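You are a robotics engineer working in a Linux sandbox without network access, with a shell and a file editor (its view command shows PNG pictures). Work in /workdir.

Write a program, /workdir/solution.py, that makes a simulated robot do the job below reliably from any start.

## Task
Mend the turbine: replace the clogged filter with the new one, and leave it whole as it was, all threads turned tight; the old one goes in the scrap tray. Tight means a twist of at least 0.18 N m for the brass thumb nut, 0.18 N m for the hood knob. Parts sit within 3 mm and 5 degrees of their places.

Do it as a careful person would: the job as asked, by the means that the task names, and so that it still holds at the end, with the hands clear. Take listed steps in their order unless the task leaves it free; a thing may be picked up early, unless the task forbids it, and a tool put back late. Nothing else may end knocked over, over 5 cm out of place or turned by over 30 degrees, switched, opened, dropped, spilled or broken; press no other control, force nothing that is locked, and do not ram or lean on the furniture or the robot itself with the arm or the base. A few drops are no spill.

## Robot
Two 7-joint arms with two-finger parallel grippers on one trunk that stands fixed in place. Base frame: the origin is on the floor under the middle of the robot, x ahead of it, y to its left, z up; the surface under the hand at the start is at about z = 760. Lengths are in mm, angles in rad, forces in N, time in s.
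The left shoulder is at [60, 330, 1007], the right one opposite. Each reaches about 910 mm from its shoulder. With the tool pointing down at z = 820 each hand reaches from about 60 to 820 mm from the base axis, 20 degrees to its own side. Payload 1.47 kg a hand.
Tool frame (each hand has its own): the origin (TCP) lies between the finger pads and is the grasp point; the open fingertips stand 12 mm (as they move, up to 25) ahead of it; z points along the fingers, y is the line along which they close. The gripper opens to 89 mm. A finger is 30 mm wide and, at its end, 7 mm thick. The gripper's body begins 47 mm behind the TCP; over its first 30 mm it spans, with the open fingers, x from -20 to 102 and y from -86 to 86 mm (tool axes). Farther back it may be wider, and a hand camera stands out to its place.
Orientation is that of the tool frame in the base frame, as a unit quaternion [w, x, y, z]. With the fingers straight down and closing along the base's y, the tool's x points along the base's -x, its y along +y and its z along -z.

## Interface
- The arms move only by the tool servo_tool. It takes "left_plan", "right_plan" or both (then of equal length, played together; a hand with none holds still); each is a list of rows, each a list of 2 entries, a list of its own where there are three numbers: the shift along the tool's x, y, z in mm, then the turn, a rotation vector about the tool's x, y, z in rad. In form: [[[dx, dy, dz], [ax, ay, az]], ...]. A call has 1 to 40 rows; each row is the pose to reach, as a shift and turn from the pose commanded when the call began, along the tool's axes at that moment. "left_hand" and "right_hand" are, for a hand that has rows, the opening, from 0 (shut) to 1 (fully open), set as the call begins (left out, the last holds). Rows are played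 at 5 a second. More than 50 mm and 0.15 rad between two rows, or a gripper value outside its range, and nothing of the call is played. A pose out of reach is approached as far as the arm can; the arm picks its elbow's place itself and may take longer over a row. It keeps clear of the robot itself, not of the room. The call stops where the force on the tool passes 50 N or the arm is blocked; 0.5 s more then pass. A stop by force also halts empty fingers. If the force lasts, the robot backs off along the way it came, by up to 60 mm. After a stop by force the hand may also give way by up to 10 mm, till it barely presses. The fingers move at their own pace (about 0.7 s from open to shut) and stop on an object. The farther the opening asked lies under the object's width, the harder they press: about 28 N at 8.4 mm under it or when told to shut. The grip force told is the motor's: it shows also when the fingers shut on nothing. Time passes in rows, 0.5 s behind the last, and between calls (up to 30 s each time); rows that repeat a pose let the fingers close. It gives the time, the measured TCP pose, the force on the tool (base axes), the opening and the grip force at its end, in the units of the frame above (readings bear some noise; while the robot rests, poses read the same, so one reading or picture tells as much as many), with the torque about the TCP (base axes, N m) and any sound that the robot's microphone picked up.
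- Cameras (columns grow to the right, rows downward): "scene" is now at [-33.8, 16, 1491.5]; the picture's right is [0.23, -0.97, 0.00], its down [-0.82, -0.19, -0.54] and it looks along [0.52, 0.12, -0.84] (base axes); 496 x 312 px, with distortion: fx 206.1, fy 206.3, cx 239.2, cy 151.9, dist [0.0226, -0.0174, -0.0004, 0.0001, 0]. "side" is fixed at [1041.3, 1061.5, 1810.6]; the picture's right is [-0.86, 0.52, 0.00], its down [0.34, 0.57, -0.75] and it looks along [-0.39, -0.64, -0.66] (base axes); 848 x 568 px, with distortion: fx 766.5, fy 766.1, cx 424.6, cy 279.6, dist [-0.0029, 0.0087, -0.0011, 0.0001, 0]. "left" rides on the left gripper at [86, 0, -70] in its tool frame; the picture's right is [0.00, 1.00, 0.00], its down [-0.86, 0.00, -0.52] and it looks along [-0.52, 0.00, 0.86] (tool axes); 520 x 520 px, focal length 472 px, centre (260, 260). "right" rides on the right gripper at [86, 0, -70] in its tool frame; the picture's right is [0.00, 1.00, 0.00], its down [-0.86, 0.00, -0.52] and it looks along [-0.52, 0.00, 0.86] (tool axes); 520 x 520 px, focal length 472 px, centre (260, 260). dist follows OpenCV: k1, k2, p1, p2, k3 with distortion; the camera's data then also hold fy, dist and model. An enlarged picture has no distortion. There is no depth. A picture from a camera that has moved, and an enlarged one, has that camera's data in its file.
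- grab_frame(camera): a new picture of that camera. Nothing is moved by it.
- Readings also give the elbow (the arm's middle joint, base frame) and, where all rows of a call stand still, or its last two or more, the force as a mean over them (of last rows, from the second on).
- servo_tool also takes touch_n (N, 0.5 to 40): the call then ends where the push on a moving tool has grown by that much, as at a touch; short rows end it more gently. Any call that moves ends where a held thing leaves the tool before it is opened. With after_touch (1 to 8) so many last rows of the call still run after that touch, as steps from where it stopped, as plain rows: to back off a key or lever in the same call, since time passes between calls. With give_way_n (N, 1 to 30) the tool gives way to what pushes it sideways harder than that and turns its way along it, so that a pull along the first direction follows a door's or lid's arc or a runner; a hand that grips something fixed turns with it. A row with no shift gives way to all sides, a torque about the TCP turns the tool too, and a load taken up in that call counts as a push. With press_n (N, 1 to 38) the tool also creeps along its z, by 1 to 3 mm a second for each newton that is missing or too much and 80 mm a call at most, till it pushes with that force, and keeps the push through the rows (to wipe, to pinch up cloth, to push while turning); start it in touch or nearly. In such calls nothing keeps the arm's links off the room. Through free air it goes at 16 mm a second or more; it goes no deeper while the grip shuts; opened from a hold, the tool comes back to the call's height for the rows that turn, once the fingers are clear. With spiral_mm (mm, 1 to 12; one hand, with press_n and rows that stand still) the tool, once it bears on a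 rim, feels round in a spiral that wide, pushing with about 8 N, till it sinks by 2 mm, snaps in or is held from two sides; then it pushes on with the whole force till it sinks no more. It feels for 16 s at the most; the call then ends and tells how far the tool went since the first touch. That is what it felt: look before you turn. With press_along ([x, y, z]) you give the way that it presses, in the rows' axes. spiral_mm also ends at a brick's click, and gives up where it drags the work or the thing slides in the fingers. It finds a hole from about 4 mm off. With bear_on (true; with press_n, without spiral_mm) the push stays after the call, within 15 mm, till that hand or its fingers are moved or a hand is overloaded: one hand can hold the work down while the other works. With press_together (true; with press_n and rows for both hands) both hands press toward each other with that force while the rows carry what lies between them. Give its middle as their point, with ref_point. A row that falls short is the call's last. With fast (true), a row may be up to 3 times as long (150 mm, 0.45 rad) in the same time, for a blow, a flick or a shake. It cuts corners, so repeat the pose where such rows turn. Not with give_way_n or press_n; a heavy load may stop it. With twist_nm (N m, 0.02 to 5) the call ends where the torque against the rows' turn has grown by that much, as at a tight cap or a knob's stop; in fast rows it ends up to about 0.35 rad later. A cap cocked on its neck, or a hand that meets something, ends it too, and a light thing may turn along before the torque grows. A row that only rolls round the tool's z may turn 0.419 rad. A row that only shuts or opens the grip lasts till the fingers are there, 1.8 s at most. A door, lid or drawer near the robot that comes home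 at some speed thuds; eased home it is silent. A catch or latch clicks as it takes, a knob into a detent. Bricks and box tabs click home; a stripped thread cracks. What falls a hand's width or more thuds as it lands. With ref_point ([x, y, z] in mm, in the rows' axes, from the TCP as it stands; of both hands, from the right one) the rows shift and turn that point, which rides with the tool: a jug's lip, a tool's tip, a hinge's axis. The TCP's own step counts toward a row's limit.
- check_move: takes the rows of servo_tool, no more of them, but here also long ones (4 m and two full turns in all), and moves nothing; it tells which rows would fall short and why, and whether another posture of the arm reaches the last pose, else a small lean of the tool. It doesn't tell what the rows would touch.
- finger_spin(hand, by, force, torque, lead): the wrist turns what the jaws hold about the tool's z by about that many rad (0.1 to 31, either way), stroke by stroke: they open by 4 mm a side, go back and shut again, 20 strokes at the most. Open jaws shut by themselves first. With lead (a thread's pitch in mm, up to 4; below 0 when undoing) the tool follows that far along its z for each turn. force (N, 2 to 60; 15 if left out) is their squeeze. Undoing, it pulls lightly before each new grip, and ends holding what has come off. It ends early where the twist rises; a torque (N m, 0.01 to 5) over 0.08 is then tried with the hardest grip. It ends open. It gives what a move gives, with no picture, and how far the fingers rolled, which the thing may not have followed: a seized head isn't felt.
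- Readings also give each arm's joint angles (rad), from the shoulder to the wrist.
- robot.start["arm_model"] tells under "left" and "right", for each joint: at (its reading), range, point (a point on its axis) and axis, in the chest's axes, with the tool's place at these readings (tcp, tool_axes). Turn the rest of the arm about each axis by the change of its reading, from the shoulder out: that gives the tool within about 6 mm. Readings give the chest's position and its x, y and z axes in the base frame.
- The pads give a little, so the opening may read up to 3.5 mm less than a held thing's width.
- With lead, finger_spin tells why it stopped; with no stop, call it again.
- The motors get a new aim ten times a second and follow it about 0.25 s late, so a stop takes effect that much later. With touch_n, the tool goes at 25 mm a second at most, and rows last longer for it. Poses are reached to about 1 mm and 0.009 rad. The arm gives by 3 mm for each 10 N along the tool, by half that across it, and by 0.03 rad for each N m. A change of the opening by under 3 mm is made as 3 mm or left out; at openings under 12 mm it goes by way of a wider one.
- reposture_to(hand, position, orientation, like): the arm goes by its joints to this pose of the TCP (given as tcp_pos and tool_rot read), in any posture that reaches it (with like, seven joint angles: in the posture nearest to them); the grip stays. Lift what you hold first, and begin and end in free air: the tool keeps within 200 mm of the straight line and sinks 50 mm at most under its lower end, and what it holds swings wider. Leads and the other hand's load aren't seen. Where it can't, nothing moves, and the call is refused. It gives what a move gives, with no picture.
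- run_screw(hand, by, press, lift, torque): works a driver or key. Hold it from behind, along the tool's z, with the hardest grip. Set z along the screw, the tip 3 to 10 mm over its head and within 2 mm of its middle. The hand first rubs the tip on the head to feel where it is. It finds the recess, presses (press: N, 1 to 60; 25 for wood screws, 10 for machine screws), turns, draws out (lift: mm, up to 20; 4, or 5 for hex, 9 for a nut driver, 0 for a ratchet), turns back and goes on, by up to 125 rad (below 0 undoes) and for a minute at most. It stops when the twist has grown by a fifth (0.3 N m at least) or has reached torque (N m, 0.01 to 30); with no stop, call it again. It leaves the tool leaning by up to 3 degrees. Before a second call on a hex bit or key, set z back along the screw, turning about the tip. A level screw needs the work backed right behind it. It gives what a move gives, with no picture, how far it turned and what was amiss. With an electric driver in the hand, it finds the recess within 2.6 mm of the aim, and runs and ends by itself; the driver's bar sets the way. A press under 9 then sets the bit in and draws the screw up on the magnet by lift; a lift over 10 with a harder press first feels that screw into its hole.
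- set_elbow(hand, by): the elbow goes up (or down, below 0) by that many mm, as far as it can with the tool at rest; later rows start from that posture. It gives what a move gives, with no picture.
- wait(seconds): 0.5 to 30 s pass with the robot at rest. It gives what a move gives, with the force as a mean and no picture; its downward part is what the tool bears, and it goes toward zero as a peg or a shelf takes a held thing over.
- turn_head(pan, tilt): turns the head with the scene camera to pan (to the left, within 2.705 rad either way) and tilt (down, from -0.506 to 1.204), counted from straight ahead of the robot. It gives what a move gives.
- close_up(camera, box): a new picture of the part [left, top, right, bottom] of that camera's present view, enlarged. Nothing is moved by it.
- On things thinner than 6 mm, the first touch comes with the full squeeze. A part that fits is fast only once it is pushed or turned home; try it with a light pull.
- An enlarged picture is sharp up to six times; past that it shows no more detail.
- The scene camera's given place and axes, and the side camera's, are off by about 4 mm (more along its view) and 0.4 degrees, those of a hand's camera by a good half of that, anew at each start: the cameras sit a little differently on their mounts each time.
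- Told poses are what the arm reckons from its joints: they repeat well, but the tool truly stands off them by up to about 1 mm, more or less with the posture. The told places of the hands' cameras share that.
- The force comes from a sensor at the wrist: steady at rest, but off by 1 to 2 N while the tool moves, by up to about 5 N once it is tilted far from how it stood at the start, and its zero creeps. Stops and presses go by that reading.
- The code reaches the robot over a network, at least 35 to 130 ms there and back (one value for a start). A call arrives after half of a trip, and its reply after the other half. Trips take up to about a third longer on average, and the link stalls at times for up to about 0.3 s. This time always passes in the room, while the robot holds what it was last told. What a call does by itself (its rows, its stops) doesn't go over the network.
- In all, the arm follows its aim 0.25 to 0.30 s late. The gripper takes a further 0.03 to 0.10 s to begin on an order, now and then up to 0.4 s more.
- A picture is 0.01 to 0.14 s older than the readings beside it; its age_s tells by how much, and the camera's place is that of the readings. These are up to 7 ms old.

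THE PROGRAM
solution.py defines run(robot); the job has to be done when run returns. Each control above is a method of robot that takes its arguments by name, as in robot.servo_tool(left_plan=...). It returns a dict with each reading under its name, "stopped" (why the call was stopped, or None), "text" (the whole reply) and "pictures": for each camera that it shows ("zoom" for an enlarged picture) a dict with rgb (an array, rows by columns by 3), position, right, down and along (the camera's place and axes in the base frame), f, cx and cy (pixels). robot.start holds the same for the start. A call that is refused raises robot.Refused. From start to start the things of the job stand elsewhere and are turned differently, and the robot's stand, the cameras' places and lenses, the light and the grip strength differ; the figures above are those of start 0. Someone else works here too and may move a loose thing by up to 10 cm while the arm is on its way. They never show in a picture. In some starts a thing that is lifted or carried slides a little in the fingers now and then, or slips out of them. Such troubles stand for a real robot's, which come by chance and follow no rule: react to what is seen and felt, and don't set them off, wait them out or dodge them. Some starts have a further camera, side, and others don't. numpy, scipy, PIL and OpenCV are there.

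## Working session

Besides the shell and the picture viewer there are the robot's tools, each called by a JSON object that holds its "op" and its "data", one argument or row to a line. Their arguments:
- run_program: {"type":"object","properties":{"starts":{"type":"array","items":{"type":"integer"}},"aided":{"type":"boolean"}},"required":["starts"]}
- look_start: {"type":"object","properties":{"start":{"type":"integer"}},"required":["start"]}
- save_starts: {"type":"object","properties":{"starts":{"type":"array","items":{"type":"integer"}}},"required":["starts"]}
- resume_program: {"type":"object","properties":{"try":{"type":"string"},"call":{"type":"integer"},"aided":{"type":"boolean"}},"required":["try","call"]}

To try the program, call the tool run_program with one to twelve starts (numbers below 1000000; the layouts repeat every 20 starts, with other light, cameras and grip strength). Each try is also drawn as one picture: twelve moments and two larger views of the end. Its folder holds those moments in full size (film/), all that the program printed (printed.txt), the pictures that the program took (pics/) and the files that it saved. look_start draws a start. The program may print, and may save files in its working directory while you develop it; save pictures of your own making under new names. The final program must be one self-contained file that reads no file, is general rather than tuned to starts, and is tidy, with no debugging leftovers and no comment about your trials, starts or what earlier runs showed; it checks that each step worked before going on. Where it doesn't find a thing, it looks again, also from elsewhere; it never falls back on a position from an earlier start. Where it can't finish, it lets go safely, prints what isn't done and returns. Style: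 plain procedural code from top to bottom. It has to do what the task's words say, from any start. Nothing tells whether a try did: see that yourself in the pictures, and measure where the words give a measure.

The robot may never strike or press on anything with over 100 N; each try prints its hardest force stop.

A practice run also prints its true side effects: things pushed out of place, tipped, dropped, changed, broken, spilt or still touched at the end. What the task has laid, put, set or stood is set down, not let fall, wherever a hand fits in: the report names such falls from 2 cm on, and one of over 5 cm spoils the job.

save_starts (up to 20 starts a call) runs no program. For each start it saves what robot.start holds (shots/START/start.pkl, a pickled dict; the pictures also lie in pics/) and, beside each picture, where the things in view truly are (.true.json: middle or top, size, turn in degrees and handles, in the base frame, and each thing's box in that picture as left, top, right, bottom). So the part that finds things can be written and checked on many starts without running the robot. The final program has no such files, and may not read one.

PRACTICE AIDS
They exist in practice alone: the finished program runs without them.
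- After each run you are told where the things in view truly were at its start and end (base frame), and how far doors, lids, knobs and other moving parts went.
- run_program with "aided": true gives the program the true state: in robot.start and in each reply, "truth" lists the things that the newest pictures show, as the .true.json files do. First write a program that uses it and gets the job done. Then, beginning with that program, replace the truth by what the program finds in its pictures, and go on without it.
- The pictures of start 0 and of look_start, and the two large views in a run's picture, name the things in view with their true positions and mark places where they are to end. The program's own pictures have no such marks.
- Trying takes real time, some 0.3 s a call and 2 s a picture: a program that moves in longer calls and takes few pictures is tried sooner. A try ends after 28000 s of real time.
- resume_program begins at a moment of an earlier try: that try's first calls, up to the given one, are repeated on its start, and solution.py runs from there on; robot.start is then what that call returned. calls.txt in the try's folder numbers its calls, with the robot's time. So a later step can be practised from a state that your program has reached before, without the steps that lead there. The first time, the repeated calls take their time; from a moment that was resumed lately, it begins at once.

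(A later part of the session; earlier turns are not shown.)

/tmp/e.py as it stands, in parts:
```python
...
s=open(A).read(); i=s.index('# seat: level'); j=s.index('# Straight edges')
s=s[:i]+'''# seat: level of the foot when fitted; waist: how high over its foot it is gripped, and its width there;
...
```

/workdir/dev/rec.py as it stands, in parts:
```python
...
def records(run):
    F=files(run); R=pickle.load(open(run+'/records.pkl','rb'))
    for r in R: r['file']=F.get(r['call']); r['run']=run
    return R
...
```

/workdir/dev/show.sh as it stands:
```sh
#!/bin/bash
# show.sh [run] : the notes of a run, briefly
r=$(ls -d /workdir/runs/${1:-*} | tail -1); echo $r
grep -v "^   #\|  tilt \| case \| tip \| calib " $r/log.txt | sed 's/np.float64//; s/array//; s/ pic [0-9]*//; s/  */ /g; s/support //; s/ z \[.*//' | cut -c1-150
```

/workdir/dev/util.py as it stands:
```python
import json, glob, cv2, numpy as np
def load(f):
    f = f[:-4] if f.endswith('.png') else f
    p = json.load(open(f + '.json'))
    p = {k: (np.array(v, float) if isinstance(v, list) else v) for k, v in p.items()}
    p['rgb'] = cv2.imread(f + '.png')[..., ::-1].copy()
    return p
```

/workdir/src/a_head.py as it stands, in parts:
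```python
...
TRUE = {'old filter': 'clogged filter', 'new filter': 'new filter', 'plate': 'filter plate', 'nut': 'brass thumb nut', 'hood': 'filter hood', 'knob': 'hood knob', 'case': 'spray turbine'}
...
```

```bash
cd /workdir; dev/show.sh 036_start63 | grep  "SETB\|INJ\|knob\|filter" | grep -v "held\|top " | head -52;  dev/show.sh 036_start67 | grep "SETB\|INJ\|tray\|scrapped\|near"
```

```text
#9 14s survey [572.01 -84.35] 0.65 0.01 tray [ 586.25 -273.75 0. ] 0.73 leaflet [557.01 316.15 0.14] 0.76 filter [445.69 -67.94 760. ] 0.7
#55 266s set down knob [ 496.67 -407.18 760. ] dz 0.08 tilt 0.0
#115 547s INJECTED plate row 12 of 40 [462.9, -234.6, 818.0]
#115 552s SETBACK the plate slipped from the fingers
#151 629s set down old filter [ 588.2 -268.8 764. ] dz -0.25 tilt 0.0
#154 632s scrapped old filter [ 588.2 -268.92 786.5 0. 0. ] 0.75 TRUE [589.0, -269.0, 786.0] tilt 0
#162 641s far new filter [447.37 -62.62 782.5 0. 0. ] 0.74 TRUE [448.0, -63.0, 782.0] tilt 0
#164 644s near new filter [447.1 -62.8 782.5 0. 0. ] 0.7 TRUE [448.0, -63.0, 782.0] tilt 0
#164 644s grip pose new filter [447.1 -62.8 818.5 0.2 -0. 0. ] (([ 0., 0., 36.]), (0.0)) room 28.2
#168 652s SETBACK the fingers did not close on the new filter
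#178 664s far new filter [442.63 36.42 782.5 0. 0. ] 0.6 TRUE [443.0, 36.0, 782.0] tilt 0
#180 666s near new filter [442.36 35.81 782.5 0. 0. ] 0.69 TRUE [443.0, 36.0, 782.0] tilt 0
#180 666s grip pose new filter [442.36 35.81 818.5 0.36 -0. 0. ] (([ 0., 0., 36.]), (0.0)) room 25.87
#191 694s touch new filter True dz 0.02 [ 0.03 -0.17]
#271 1002s SETBACK the hood slipped from the fingers
#289 1030s SETBACK the hood slipped from the fingers
#324 1091s far knob [ 491.46 -408.82 768.5 0. 0. ] 0.77 TRUE [492.0, -409.0, 768.0] tilt 0
#326 1094s near knob [ 491.1 -409.34 768.5 0. 0. ] 0.67 TRUE [492.0, -409.0, 768.0] tilt 0
#326 1094s grip pose knob [ 491.1 -409.34 787. -0.18 0. 0. ] (([ 0. , 0. , 18.5]), (0.0)) room 47.9
#334 1102s INJECTED knob row 20 of 31 [511.8, -142.5, 939.4]
#334 1109s SETBACK the knob slipped from the fingers
#344 1121s far knob [ 633.18 -238.83 778.6 1.57 -0.01] 0.31 TRUE [700.0, 309.0, 14.0] tilt 89
#346 1125s near knob [ 635.55 -239.53 778.6 1.57 -0.01] 0.08 TRUE [700.0, 309.0, 14.0] tilt 89
#349 1130s far knob [ 633. -238.83 778.6 1.57 -0.01] 0.31 TRUE [700.0, 309.0, 14.0] tilt 89
#351 1135s near knob [ 635.58 -239.53 778.6 1.57 -0. ] 0.09 TRUE [700.0, 309.0, 14.0] tilt 89
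#354 1139s far knob [ 549.36 -234.5 772.5 0. 0. ] 0.28 TRUE [700.0, 309.0, 14.0] tilt 89
#356 1145s near knob [ 548.53 -231.22 778.6 1.57 1.58] 0.37 TRUE [700.0, 309.0, 14.0] tilt 89
#356 1145s grip pose knob [ 548.53 -231.22 797.6 0.01 -0. 0. ] (([ 0., 0., 19.]), -0.55) room 0.0
#356 1145s SETBACK there is no room for the fingers round the knob
#366 1157s far knob [ 558.7 -234.61 772.5 0. 0. ] 0.35 TRUE [700.0, 309.0, 14.0] tilt 89
#368 1162s near knob [ 548.77 -231.37 778.6 1.57 1.59] 0.37 TRUE [700.0, 309.0, 14.0] tilt 89
#370 1164s near knob [ 548.73 -230.63 778.6 1.57 1.58] 0.33 TRUE [700.0, 309.0, 14.0] tilt 89
#373 1168s far knob [ 557.92 -235.13 772.5 0. 0. ] 0.35 TRUE [700.0, 309.0, 14.0] tilt 89
#375 1172s near knob [ 548.82 -230.8 778.6 1.57 1.58] 0.37 TRUE [700.0, 309.0, 14.0] tilt 89
#377 1174s near knob [ 548.64 -228.92 778.6 1.57 1.61] 0.33 TRUE [700.0, 309.0, 14.0] tilt 89
#380 1180s far knob [ 548.01 -233.83 772.5 0. 0. ] 0.35 TRUE [700.0, 309.0, 14.0] tilt 89
#382 1188s near knob [ 548.19 -230.94 778.6 1.57 1.6 ] 0.36 TRUE [700.0, 309.0, 14.0] tilt 89
#382 1188s grip pose knob [ 548.19 -230.94 797.6 0.03 -0. 0. ] (([ 0., 0., 19.]), -0.55) room 0.0
#382 1188s SETBACK there is no room for the fingers round the knob
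#392 1200s far knob [ 557.05 -235.37 772.5 0. 0. ] 0.36 TRUE [700.0, 309.0, 14.0] tilt 89
#394 1204s near knob [ 548.69 -231.26 778.6 1.57 1.58] 0.37 TRUE [700.0, 309.0, 14.0] tilt 89
#396 1206s near knob [ 550.23 -228.99 778.6 1.57 1.65] 0.35 TRUE [700.0, 309.0, 14.0] tilt 89
#399 1210s far knob [ 557.31 -234.85 772.5 0. 0. ] 0.33 TRUE [700.0, 309.0, 14.0] tilt 89
#401 1214s near knob [ 548.74 -227.94 778.6 1.57 1.59] 0.35 TRUE [700.0, 309.0, 14.0] tilt 89
#404 1220s far knob [ 547.67 -234.07 772.5 0. 0. ] 0.33 TRUE [700.0, 309.0, 14.0] tilt 89
#406 1228s near knob [ 548.58 -231.27 778.6 1.57 1.58] 0.37 TRUE [700.0, 309.0, 14.0] tilt 89
#406 1228s grip pose knob [ 548.58 -231.27 797.6 0.01 -0. 0. ] (([ 0., 0., 19.]), -0.55) room 0.0
#406 1228s SETBACK there is no room for the fingers round the knob
#416 1240s far knob [ 558.49 -233.88 772.5 0. 0. ] 0.35 TRUE [700.0, 309.0, 14.0] tilt 89
#418 1244s near knob [ 548.82 -228.19 778.6 1.57 1.6 ] 0.35 TRUE [700.0, 309.0, 14.0] tilt 89
#421 1248s far knob [ 556.67 -234.92 772.5 0. 0. ] 0.36 TRUE [700.0, 309.0, 14.0] tilt 89
#423 1252s near knob [ 548.62 -231.29 778.6 1.57 1.6 ] 0.37 TRUE [700.0, 309.0, 14.0] tilt 89
#9 14s survey [533.01 -81. ] 0.68 0.01 tray [ 548.5 -271.75 0.01] 0.75 leaflet [491.76 332.25 0.05] 0.71 filter [378.35 -72.55 760. ] 0.73
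#54 251s INJECTED knob row 29 of 33 [444.2, -401.6, 804.8]
#54 259s SETBACK the knob slipped from the fingers
#61 269s near knob [ 436.76 -392.84 768.5 0. 0. ] 0.62 TRUE [438.0, -392.0, 768.0] tilt 0
#111 526s INJECTED nut row 1 of 36 [507.7, -109.3, 981.4]
#111 529s SETBACK the nut slipped from the fingers
#136 568s near nut [ 386.42 -379.59 766.4 0. 0. ] 0.71 TRUE [388.0, -379.0, 766.0] tilt 180
#160 618s SETBACK the plate slipped from the fingers
#167 630s near plate [ 460.55 -591.68 767. 0. 0. ] 0.67 TRUE [462.0, -591.0, 767.0] tilt 0
#192 685s tray tray [ 536.68 -291.98 0.27] 0.47 
#194 687s tray tray [ 538.55 -292.35 0.26] 0.5 
#201 700s scrapped old filter [ 538.92 -292.35 786.5 0. 0. ] 0.73 TRUE [540.0, -292.0, 786.0] tilt 0
#211 712s near new filter [373.83 -68.7 787.85 1.57 -0.61] 0.16 TRUE [414.0, -99.0, 782.0] tilt 0
#216 722s near new filter [ 413.01 -100.12 782.5 0. 0. ] 0.72 TRUE [414.0, -99.0, 782.0] tilt 0
#241 775s near plate [ 603.26 -554.23 767. 0. 0. ] 0.64 TRUE [604.0, -554.0, 767.0] tilt 0
#269 833s near nut [ 470.72 -505.65 766.4 0. 0. ] 0.7 TRUE [472.0, -505.0, 766.0] tilt 180
#281 869s SETBACK the nut did not catch its thread
#298 906s near nut [ 466.1 -503. 773.6 1.57 -0.02] 0.71 TRUE [467.0, -502.0, 773.0] tilt 90
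#313 934s near nut [ 469.27 -506.09 766.4 0. 0. ] 0.74 TRUE [471.0, -505.0, 766.0] tilt 0
#345 1150s near hood [ 567.44 -433.76 809.5 0. 0. ] 0.63 TRUE [569.0, -433.0, 809.0] tilt 0
#370 1200s near knob [ 447.83 -409.63 768.5 0. 0. ] 0.64 TRUE [449.0, -409.0, 768.0] tilt 0
#398 1382s scrapped old filter [ 541.29 -294.34 786.5 0. 0. ] 0.79 TRUE [540.0, -292.0, 786.0] tilt 0
```

```bash
cd /workdir; cat > dev/sup.py <<'E'
from rec import *
out={}
for g in sys.argv[1:]:
  for run in sorted(glob.glob('/workdir/runs/'+g)):
    for r in pickle.load(open(run+'/records.pkl','rb')):
        ok=None
        if r['tag'] in('near','far','scan'):
            t=[t for t in r['truth'] or [] if t['name']==TRUE[r['name']] and 'centre' in t]
            if not t: continue
            ok=np.linalg.norm(r['result'][:3]-t[0]['centre'])<(5 if r['tag']=='near' else 12)
        out.setdefault((r['tag'],r['name'],ok),[]).append((round(float(r['support']),2),run[-2:],r['call']))
for k in sorted(out,key=str):
    v=sorted(out[k],reverse=k[2]==False); print(k,len(v),'med',v[len(v)//2][0],' '.join('%s(%s#%d)'%x for x in v[:4]))
E
python3 dev/sup.py '036*'; grep "set down" runs/036_start64/log.txt runs/036_start78/log.txt | cut -c1-120; python3 dev/summ.py '036*' | grep -v "^036\|SETB\|spiral\|plate True dz 17\|hood True dz 2[23]" | cut -c1-150 | head -40
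```

```text
('calib', 'knob', None) 108 med 0.71 0.3(70#17) 0.33(70#19) 0.63(60#19) 0.64(60#17)
('case', 'case', None) 150 med 0.7 0.41(63#13) 0.42(67#13) 0.45(61#13) 0.48(75#13)
('check', 'case', None) 55 med 0.53 0.41(60#278) 0.45(70#270) 0.45(78#325) 0.46(60#175)
('far', 'hood', np.False_) 4 med 0.35 0.43(78#84) 0.41(78#77) 0.35(78#91) 0.33(78#96)
('far', 'hood', np.True_) 18 med 0.66 0.58(78#107) 0.6(63#281) 0.61(75#82) 0.63(63#299)
('far', 'knob', np.False_) 41 med 0.33 0.49(63#546) 0.47(63#461) 0.46(63#557) 0.44(63#472)
('far', 'knob', np.True_) 13 med 0.75 0.63(78#316) 0.7(70#286) 0.71(60#294) 0.74(67#59)
('far', 'new filter', np.True_) 17 med 0.72 0.35(60#166) 0.42(75#187) 0.43(75#192) 0.6(63#178)
('far', 'nut', np.False_) 4 med 0.0 0.0(67#125) 0.0(67#122) 0.0(67#119) 0.0(67#116)
('far', 'nut', np.True_) 18 med 0.79 0.47(60#236) 0.64(67#296) 0.75(71#249) 0.76(68#251)
('far', 'old filter', np.True_) 6 med 0.73 0.63(68#154) 0.64(68#159) 0.66(61#153) 0.73(68#174)
('far', 'plate', np.False_) 8 med 0.14 0.16(64#189) 0.15(64#152) 0.15(64#139) 0.14(64#186)
('far', 'plate', np.True_) 25 med 0.53 0.4(60#191) 0.44(60#212) 0.46(71#202) 0.47(71#186)
('held', 'hood', None) 22 med 0.61 0.54(78#301) 0.55(64#71) 0.56(67#86) 0.57(63#71)
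('held', 'knob', None) 22 med 0.68 0.61(73#53) 0.64(63#53) 0.64(68#68) 0.66(61#53)
('held', 'new filter', None) 11 med 0.65 0.58(73#192) 0.59(78#216) 0.64(60#176) 0.65(61#203)
('held', 'nut', None) 24 med 0.75 0.67(60#114) 0.67(71#259) 0.67(75#116) 0.68(64#95)
('held', 'old filter', None) 11 med 0.66 0.63(78#193) 0.64(61#179) 0.65(67#196) 0.66(60#153)
('held', 'plate', None) 23 med 0.61 0.53(75#134) 0.55(67#250) 0.57(60#133) 0.57(78#241)
('near', 'hood', np.False_) 7 med 0.15 0.4(78#86) 0.4(78#79) 0.26(78#93) 0.15(75#79)
('near', 'hood', np.True_) 17 med 0.61 0.56(78#109) 0.6(65#265) 0.61(60#271) 0.61(63#283)
('near', 'knob', np.False_) 36 med 0.33 0.39(63#479) 0.37(63#423) 0.37(63#406) 0.37(63#394)
('near', 'knob', np.True_) 13 med 0.69 0.62(67#61) 0.64(67#370) 0.66(78#318) 0.67(63#326)
('near', 'new filter', np.False_) 1 med 0.16 0.16(67#211)
('near', 'new filter', np.True_) 16 med 0.7 0.35(75#189) 0.36(75#194) 0.36(75#199) 0.68(60#168)
('near', 'nut', np.True_) 18 med 0.74 0.7(67#269) 0.71(67#136) 0.71(67#298) 0.72(71#251)
('near', 'old filter', np.True_) 6 med 0.71 0.35(68#156) 0.37(61#155) 0.37(68#161) 0.71(61#170)
('near', 'plate', np.True_) 25 med 0.69 0.64(67#241) 0.65(65#140) 0.67(67#167) 0.68(60#193)
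('scan', 'hood', np.False_) 4 med 0.22 0.36(78#100) 0.28(78#102) 0.22(78#103) 0.2(78#104)
('scan', 'hood', np.True_) 1 med 0.53 0.53(78#101)
('scan', 'knob', np.False_) 10 med 0.0 0.46(63#525) 0.39(63#440) 0.31(63#439) 0.3(63#524)
('scan', 'nut', np.False_) 2 med 0.0 0.0(67#131) 0.0(67#130)
('scan', 'nut', np.True_) 1 med 0.6 0.6(67#128)
('scrapped', 'old filter', None) 21 med 0.75 0.73(60#158) 0.73(67#201) 0.73(68#190) 0.73(70#172)
('tip', 'knob', None) 34 med 0.69 0.66(67#38) 0.66(70#15) 0.66(78#15) 0.66(78#342)
('tip', 'tip', None) 116 med 0.52 0.42(70#281) 0.45(67#77) 0.46(70#62) 0.47(78#124)
('top', 'hood', None) 23 med 0.55 0.5(78#64) 0.52(78#313) 0.53(61#317) 0.54(60#291)
('top', 'knob', None) 22 med 0.69 0.65(78#344) 0.66(78#40) 0.67(67#40) 0.67(70#40)
('top', 'new filter', None) 11 med 0.71 0.68(70#202) 0.69(60#188) 0.69(78#228) 0.7(73#204)
('top', 'nut', None) 23 med 0.69 0.64(68#281) 0.65(70#82) 0.65(71#278) 0.65(78#126)
('top', 'old filter', None) 11 med 0.69 0.68(60#144) 0.68(70#158) 0.68(78#169) 0.69(61#140)
('top', 'plate', None) 23 med 0.58 0.53(70#125) 0.54(78#151) 0.55(60#125) 0.55(70#226)
('tray', 'tray', None) 12 med 0.49 0.45(75#152) 0.47(61#177) 0.47(67#192) 0.47(71#146)
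runs/036_start64/log.txt:#55 266s set down knob [460.56 -55.34 760.  ] dz -0.37 tilt 0.0
runs/036_start64/log.txt:#73 300s set down hood [ 460.56 -187.34  760.  ] dz 0.24 tilt 0.0
runs/036_start64/log.txt:#97 530s set down nut [436.56   4.66 760.  ] dz 0.63 tilt 0.0
runs/036_start64/log.txt:#131 606s set down plate [ 472.56 -295.34  760.  ] dz -0.22 tilt 0.0
runs/036_start78/log.txt:#55 265s set down knob [464.07  -2.13 760.  ] dz 0.22 tilt 0.0
runs/036_start78/log.txt:#117 462s set down hood [ 488.07 -194.13  760.  ] dz 0.49 tilt 0.52
runs/036_start78/log.txt:#142 680s set down nut [452.07  93.87 760.  ] dz 1.16 tilt 0.0
runs/036_start78/log.txt:#160 715s set down plate [464.07 -86.13 760.  ] dz -0.34 tilt 0.0
runs/036_start78/log.txt:#195 774s set down old filter [592.35 -70.09 764.  ] dz -0.32 tilt 0.0
    held new filter 176 [-5.5  1.4  1. ] -0.15 0.64
    #257 1027s tight nut dz 2.4
    moved hood 77 [314.4 -81.8 809.5   0.    0. ] [318.1 -72.3 809.5   0.    0. ]
    moved plate 212 [ 306.9 -217.6  767.     0.     0. ] [ 301.2 -237.7  767.     0.     0. ]
       #115 561s servo  [412.0, -103.7, 807.2] j7 0.60 F [0.0, -0.3, -0.3] Tz 0.02 w 0.0 stopped in row 16 (right hand): the held thing left the tool;
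    #339 1288s tight knob dz 2.5
    moved plate 120 [ 412.  -103.7  767.     0.     0. ] [414.4 -81.9 767.    0.    0. ]
    moved old filter 153 [537.2 -36.9 782.5   0.    0. ] [530.7 -39.9 787.9   1.6   1.6]
    moved old filter 168 [411.8 -54.7 794.1   0.4   0.4] [395.3 -58.2 782.5   0.    0. ]
    moved nut 263 [ 411.3 -158.   766.4    0.     0. ] [ 412.1 -170.7  766.4    0.     0. ]
    held knob 53 [-2.5 -0.3 -0.2] -0.08 0.64
    held plate 213 [-1.2 -0.7  7.1] 0.00 0.64
       #271 1002s servo  [501.6, -355.8, 902.8] j7 0.53 F [-0.2, -0.5, 0.4] Tz 0.05 w 0.0 stopped in row 8 (right hand): the held thing left the tool;
       #289 1030s servo  [502.4, -355.5, 909.0] j7 0.01 F [-0.5, -0.7, 0.6] Tz 0.05 w 0.0 stopped in row 5 (right hand): the held thing left the tool;
    moved plate 120 [ 462.8 -234.5  767.     0.     0. ] [ 464.1 -217.1  767.     0.     0. ]
    moved new filter 178 [447.1 -62.8 782.5   0.    0. ] [442.6  36.4 782.5   0.    0. ]
    moved hood 281 [ 501.7 -356.   809.5    0.     0. ] [ 556.1 -406.2  809.5    0.     0. ]
    moved hood 299 [ 502.6 -355.7  809.5    0.     0. ] [ 540.6 -388.4  809.5    0.     0. ]
    moved knob 344 [ 511.8 -142.5  768.5    0.     0. ] [ 633.2 -238.8  778.6    1.6   -0. ]
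    moved knob 349 [ 511.8 -142.5  768.5    0.     0. ] [ 633.  -238.8  778.6    1.6   -0. ]
    moved knob 354 [ 511.8 -142.5  768.5    0.     0. ] [ 549.4 -234.5  772.5    0.     0. ]
    moved knob 366 [ 548.5 -231.2  778.6    1.6    1.6] [ 558.7 -234.6  772.5    0.     0. ]
    moved knob 373 [ 548.5 -231.2  778.6    1.6    1.6] [ 557.9 -235.1  772.5    0.     0. ]
    moved knob 392 [ 548.2 -230.9  778.6    1.6    1.6] [ 557.1 -235.4  772.5    0.     0. ]
    moved knob 399 [ 548.2 -230.9  778.6    1.6    1.6] [ 557.3 -234.9  772.5    0.     0. ]
    moved knob 416 [ 548.6 -231.3  778.6    1.6    1.6] [ 558.5 -233.9  772.5    0.     0. ]
    moved knob 421 [ 548.6 -231.3  778.6    1.6    1.6] [ 556.7 -234.9  772.5    0.     0. ]
    moved knob 435 [ 548.6 -231.3  778.6    1.6    1.6] [ 554.6 -247.1  778.6    1.6   -1.8]
    moved knob 446 [ 548.6 -231.3  778.6    1.6    1.6] [ 566.1 -306.5  778.6    1.6   -1.6]
    moved knob 451 [ 548.6 -231.3  778.6    1.6    1.6] [ 624.2 -288.4  778.6    1.6   -0.1]
    moved knob 456 [ 548.6 -231.3  778.6    1.6    1.6] [ 564.8 -236.   778.6    1.6    1.8]
    moved knob 461 [ 548.6 -231.3  778.6    1.6    1.6] [ 626.3 -285.4  778.6    1.6    0. ]
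    moved knob 466 [ 548.6 -231.3  778.6    1.6    1.6] [ 629.  -219.7  778.6    1.6    1.9]
    moved knob 469 [ 548.6 -231.3  778.6    1.6    1.6] [ 550.2 -219.7  774.6    1.6    1. ]
    moved knob 472 [ 548.6 -231.3  778.6    1.6    1.6] [ 562.6 -308.1  778.6    1.6   -1.5]
    moved knob 484 [ 548.6 -231.3  778.6    1.6    1.6] [501.4 154.4 774.6   1.6   1.9]
    moved knob 487 [ 548.6 -231.3  778.6    1.6    1.6] [427.2  22.9 768.5   0.    0. ]
    moved knob 490 [ 548.6 -231.3  778.6    1.6    1.6] [ 427.2 -697.1  768.5    0.     0. ]
    moved knob 493 [ 548.6 -231.3  778.6    1.6    1.6] [ 427.2 -697.1  768.5    0.     0. ]
    moved knob 503 [ 548.6 -231.3  778.6    1.6    1.6] [ 556.7 -235.4  772.5    0.     0. ]
```

View /workdir/runs/036_start64/film.png

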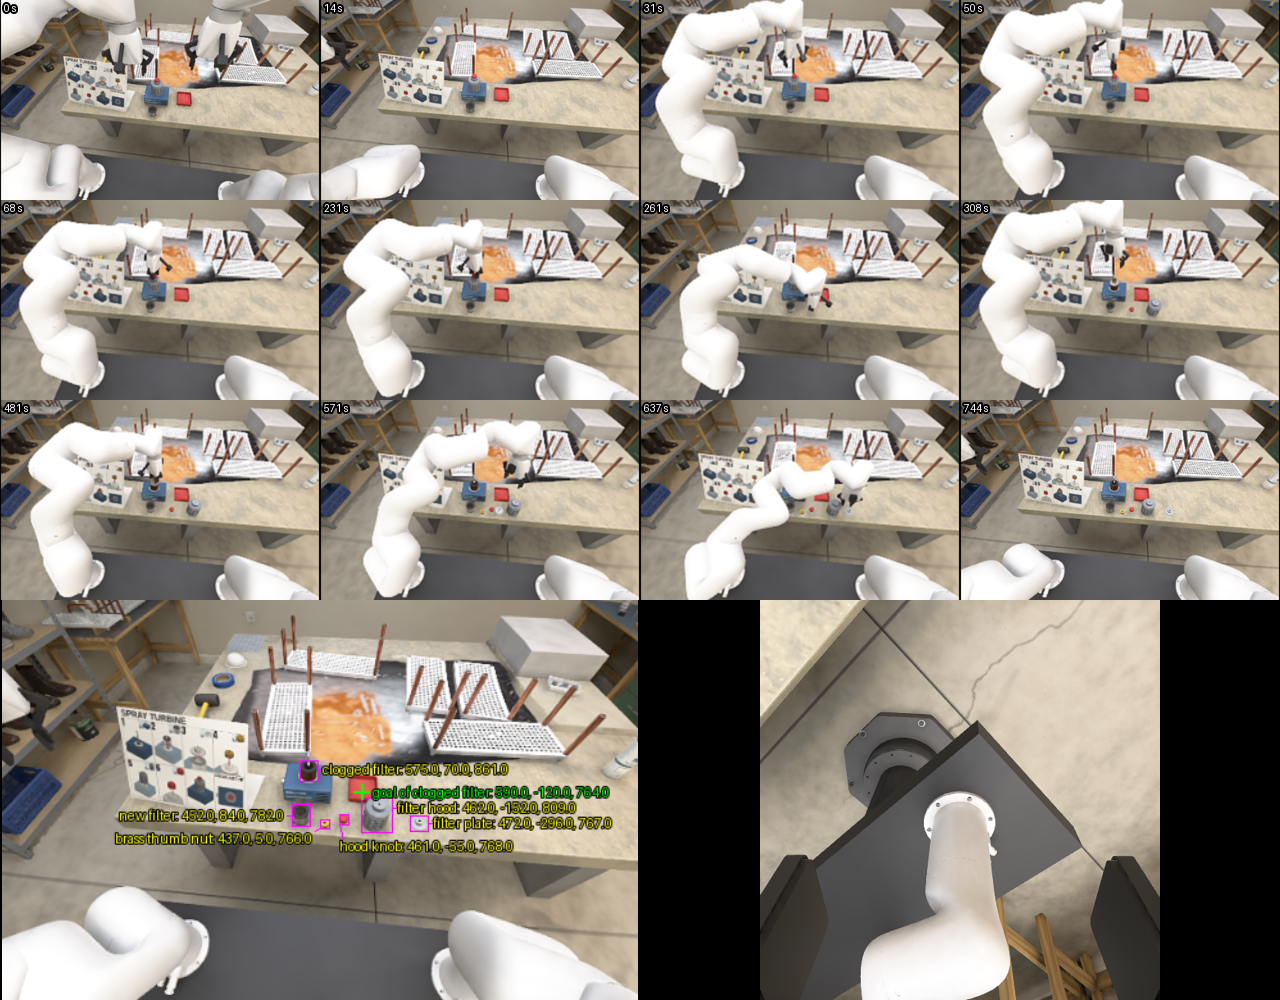

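```bash
cd /workdir; python3 dev/rec.py 300 6 '036_start75:187,189,194,199' '036_start68:154,156' '036_start61:153,155' '036_start78:77,79,86,93' '036_start60:166' '036_start70:17,19' '036_start63:13,356,479'; dev/show.sh 036_start78 | grep "hood\|INJ" | grep -v "held\|top " | head -24;  dev/show.sh 036_start75 | grep "new filter\|INJ" | grep -v "held\|top " | head -20
```

```text
#72 291s INJECTED hood row 5 of 19 [532.4, 37.5, 1007.6]
#72 295s SETBACK the hood slipped from the fingers
#77 300s far hood [604.03 -65.95 801.5 1.57 3.12] 0.41 TRUE [451.0, -61.0, 810.0] tilt 142
#79 312s near hood [587.41 -69.27 801.5 1.57 0.01] 0.4 TRUE [451.0, -61.0, 810.0] tilt 142
#81 320s near hood [570.69 -85.98 813.5 0. 0. ] 0.0 TRUE [451.0, -61.0, 810.0] tilt 142
#84 323s far hood [603.56 -65.95 801.5 1.57 -3.14] 0.43 TRUE [451.0, -61.0, 810.0] tilt 142
#86 334s near hood [586.85 -69.88 801.5 1.57 -0.01] 0.4 TRUE [451.0, -61.0, 810.0] tilt 142
#88 341s near hood [570.14 -86.6 813.5 0. 0. ] 0.0 TRUE [451.0, -61.0, 810.0] tilt 142
#91 346s far hood [489.89 -57.51 797.5 1.57 0.02] 0.35 TRUE [451.0, -61.0, 810.0] tilt 142
#93 355s near hood [504.07 -63.37 797.5 1.57 1.56] 0.26 TRUE [451.0, -61.0, 810.0] tilt 142
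#96 363s far hood [541.92 86.87 872.5 1.57 1.54] 0.33 TRUE [451.0, -61.0, 810.0] tilt 142
#98 376s near hood [525.3 75.75 885.54 2.47 2.72] 0.11 TRUE [451.0, -61.0, 810.0] tilt 142
#100 381s scan hood [452.62 -25.31 810.54 2.47 0.69] 0.36 TRUE [451.0, -61.0, 810.0] tilt 142
#101 381s scan hood [453.56 -59.06 810.54 2.47 -0.6 ] 0.53 TRUE [451.0, -61.0, 810.0] tilt 142
#102 381s scan hood [514.5 247.03 797.5 1.57 -1.26] 0.28 TRUE [451.0, -61.0, 810.0] tilt 142
#103 381s scan hood [ 663.56 -352.03 797.5 1.57 -1.36] 0.22 TRUE [451.0, -61.0, 810.0] tilt 142
#104 381s scan hood [ 425.43 -737.81 797.5 1.57 -1.5 ] 0.2 TRUE [451.0, -61.0, 810.0] tilt 142
#107 434s far hood [451.68 -61.4 810.54 2.47 -0.57] 0.58 TRUE [451.0, -61.0, 810.0] tilt 142
#109 440s near hood [451.86 -61.49 810.54 2.47 -0.59] 0.56 TRUE [451.0, -61.0, 810.0] tilt 142
#109 440s grip pose hood [456.94 -64.88 832.04 -0.59 0.33 0.5 ] (([ 7.1 , 0. , 21.19]), (1.87)) room 23.95
#117 462s set down hood [ 488.07 -194.13 760. ] dz 0.49 tilt 0.52
#177 742s INJECTED old filter row 13 of 16 [591.9, -69.0, 862.8]
#291 1102s far hood [ 471.7 -174.84 809.5 0. 0. ] 0.67 TRUE [471.0, -174.0, 809.0] tilt 0
#293 1104s near hood [ 471.44 -174.84 809.5 0. 0. ] 0.61 TRUE [471.0, -174.0, 809.0] tilt 0
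#72 292s INJECTED hood row 28 of 33 [644.8, -451.3, 888.1]
#167 644s far new filter [506.4 35.96 782.5 0. 0. ] 0.75 TRUE [504.0, 37.0, 782.0] tilt 0
#169 647s near new filter [506.83 35.87 782.5 0. 0. ] 0.72 TRUE [504.0, 37.0, 782.0] tilt 0
#169 647s grip pose new filter [506.83 35.87 818.5 0.09 -0. 0. ] (([ 0., 0., 36.]), (0.0)) room 24.42
#177 656s INJECTED new filter row 5 of 18 [556.5, -10.4, 918.9]
#177 660s SETBACK the new filter slipped from the fingers
#187 671s far new filter [543.83 0.65 787.85 1.57 -0.09] 0.42 TRUE [542.0, 2.0, 788.0] tilt 90
#189 678s near new filter [543.92 0.57 787.85 1.57 -0.09] 0.35 TRUE [542.0, 2.0, 788.0] tilt 90
#192 682s far new filter [543.48 1. 787.85 1.57 -0.09] 0.43 TRUE [542.0, 2.0, 788.0] tilt 90
#194 688s near new filter [544.1 0.65 787.85 1.57 -0.09] 0.36 TRUE [542.0, 2.0, 788.0] tilt 90
#197 696s far new filter [543.48 1.18 787.85 1.57 3.06] 0.6 TRUE [542.0, 2.0, 788.0] tilt 90
#199 706s near new filter [544.01 0.56 787.85 1.57 3.05] 0.36 TRUE [542.0, 2.0, 788.0] tilt 90
#199 706s grip pose new filter [527.6 2.11 797.3 -0.09 -0.1 -1.05] (([-0., -0., 19.]), (-0.5207963267948963)) room 37.39
#208 734s set down new filter [ 571.92 -625.47 760. ] dz -0.78 tilt 0.0
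#213 741s far new filter [ 572.71 -626.01 782.5 0. 0. ] 0.75 TRUE [572.0, -625.0, 782.0] tilt 0
#215 743s near new filter [ 572.71 -625.57 782.5 0. 0. ] 0.71 TRUE [572.0, -625.0, 782.0] tilt 0
#215 743s grip pose new filter [ 572.71 -625.57 818.5 -0.52 0. 0. ] (([ 0., 0., 36.]), (0.0)) room 58.05
#226 776s touch new filter True dz -1.16 [-0.16 -0.35]
```

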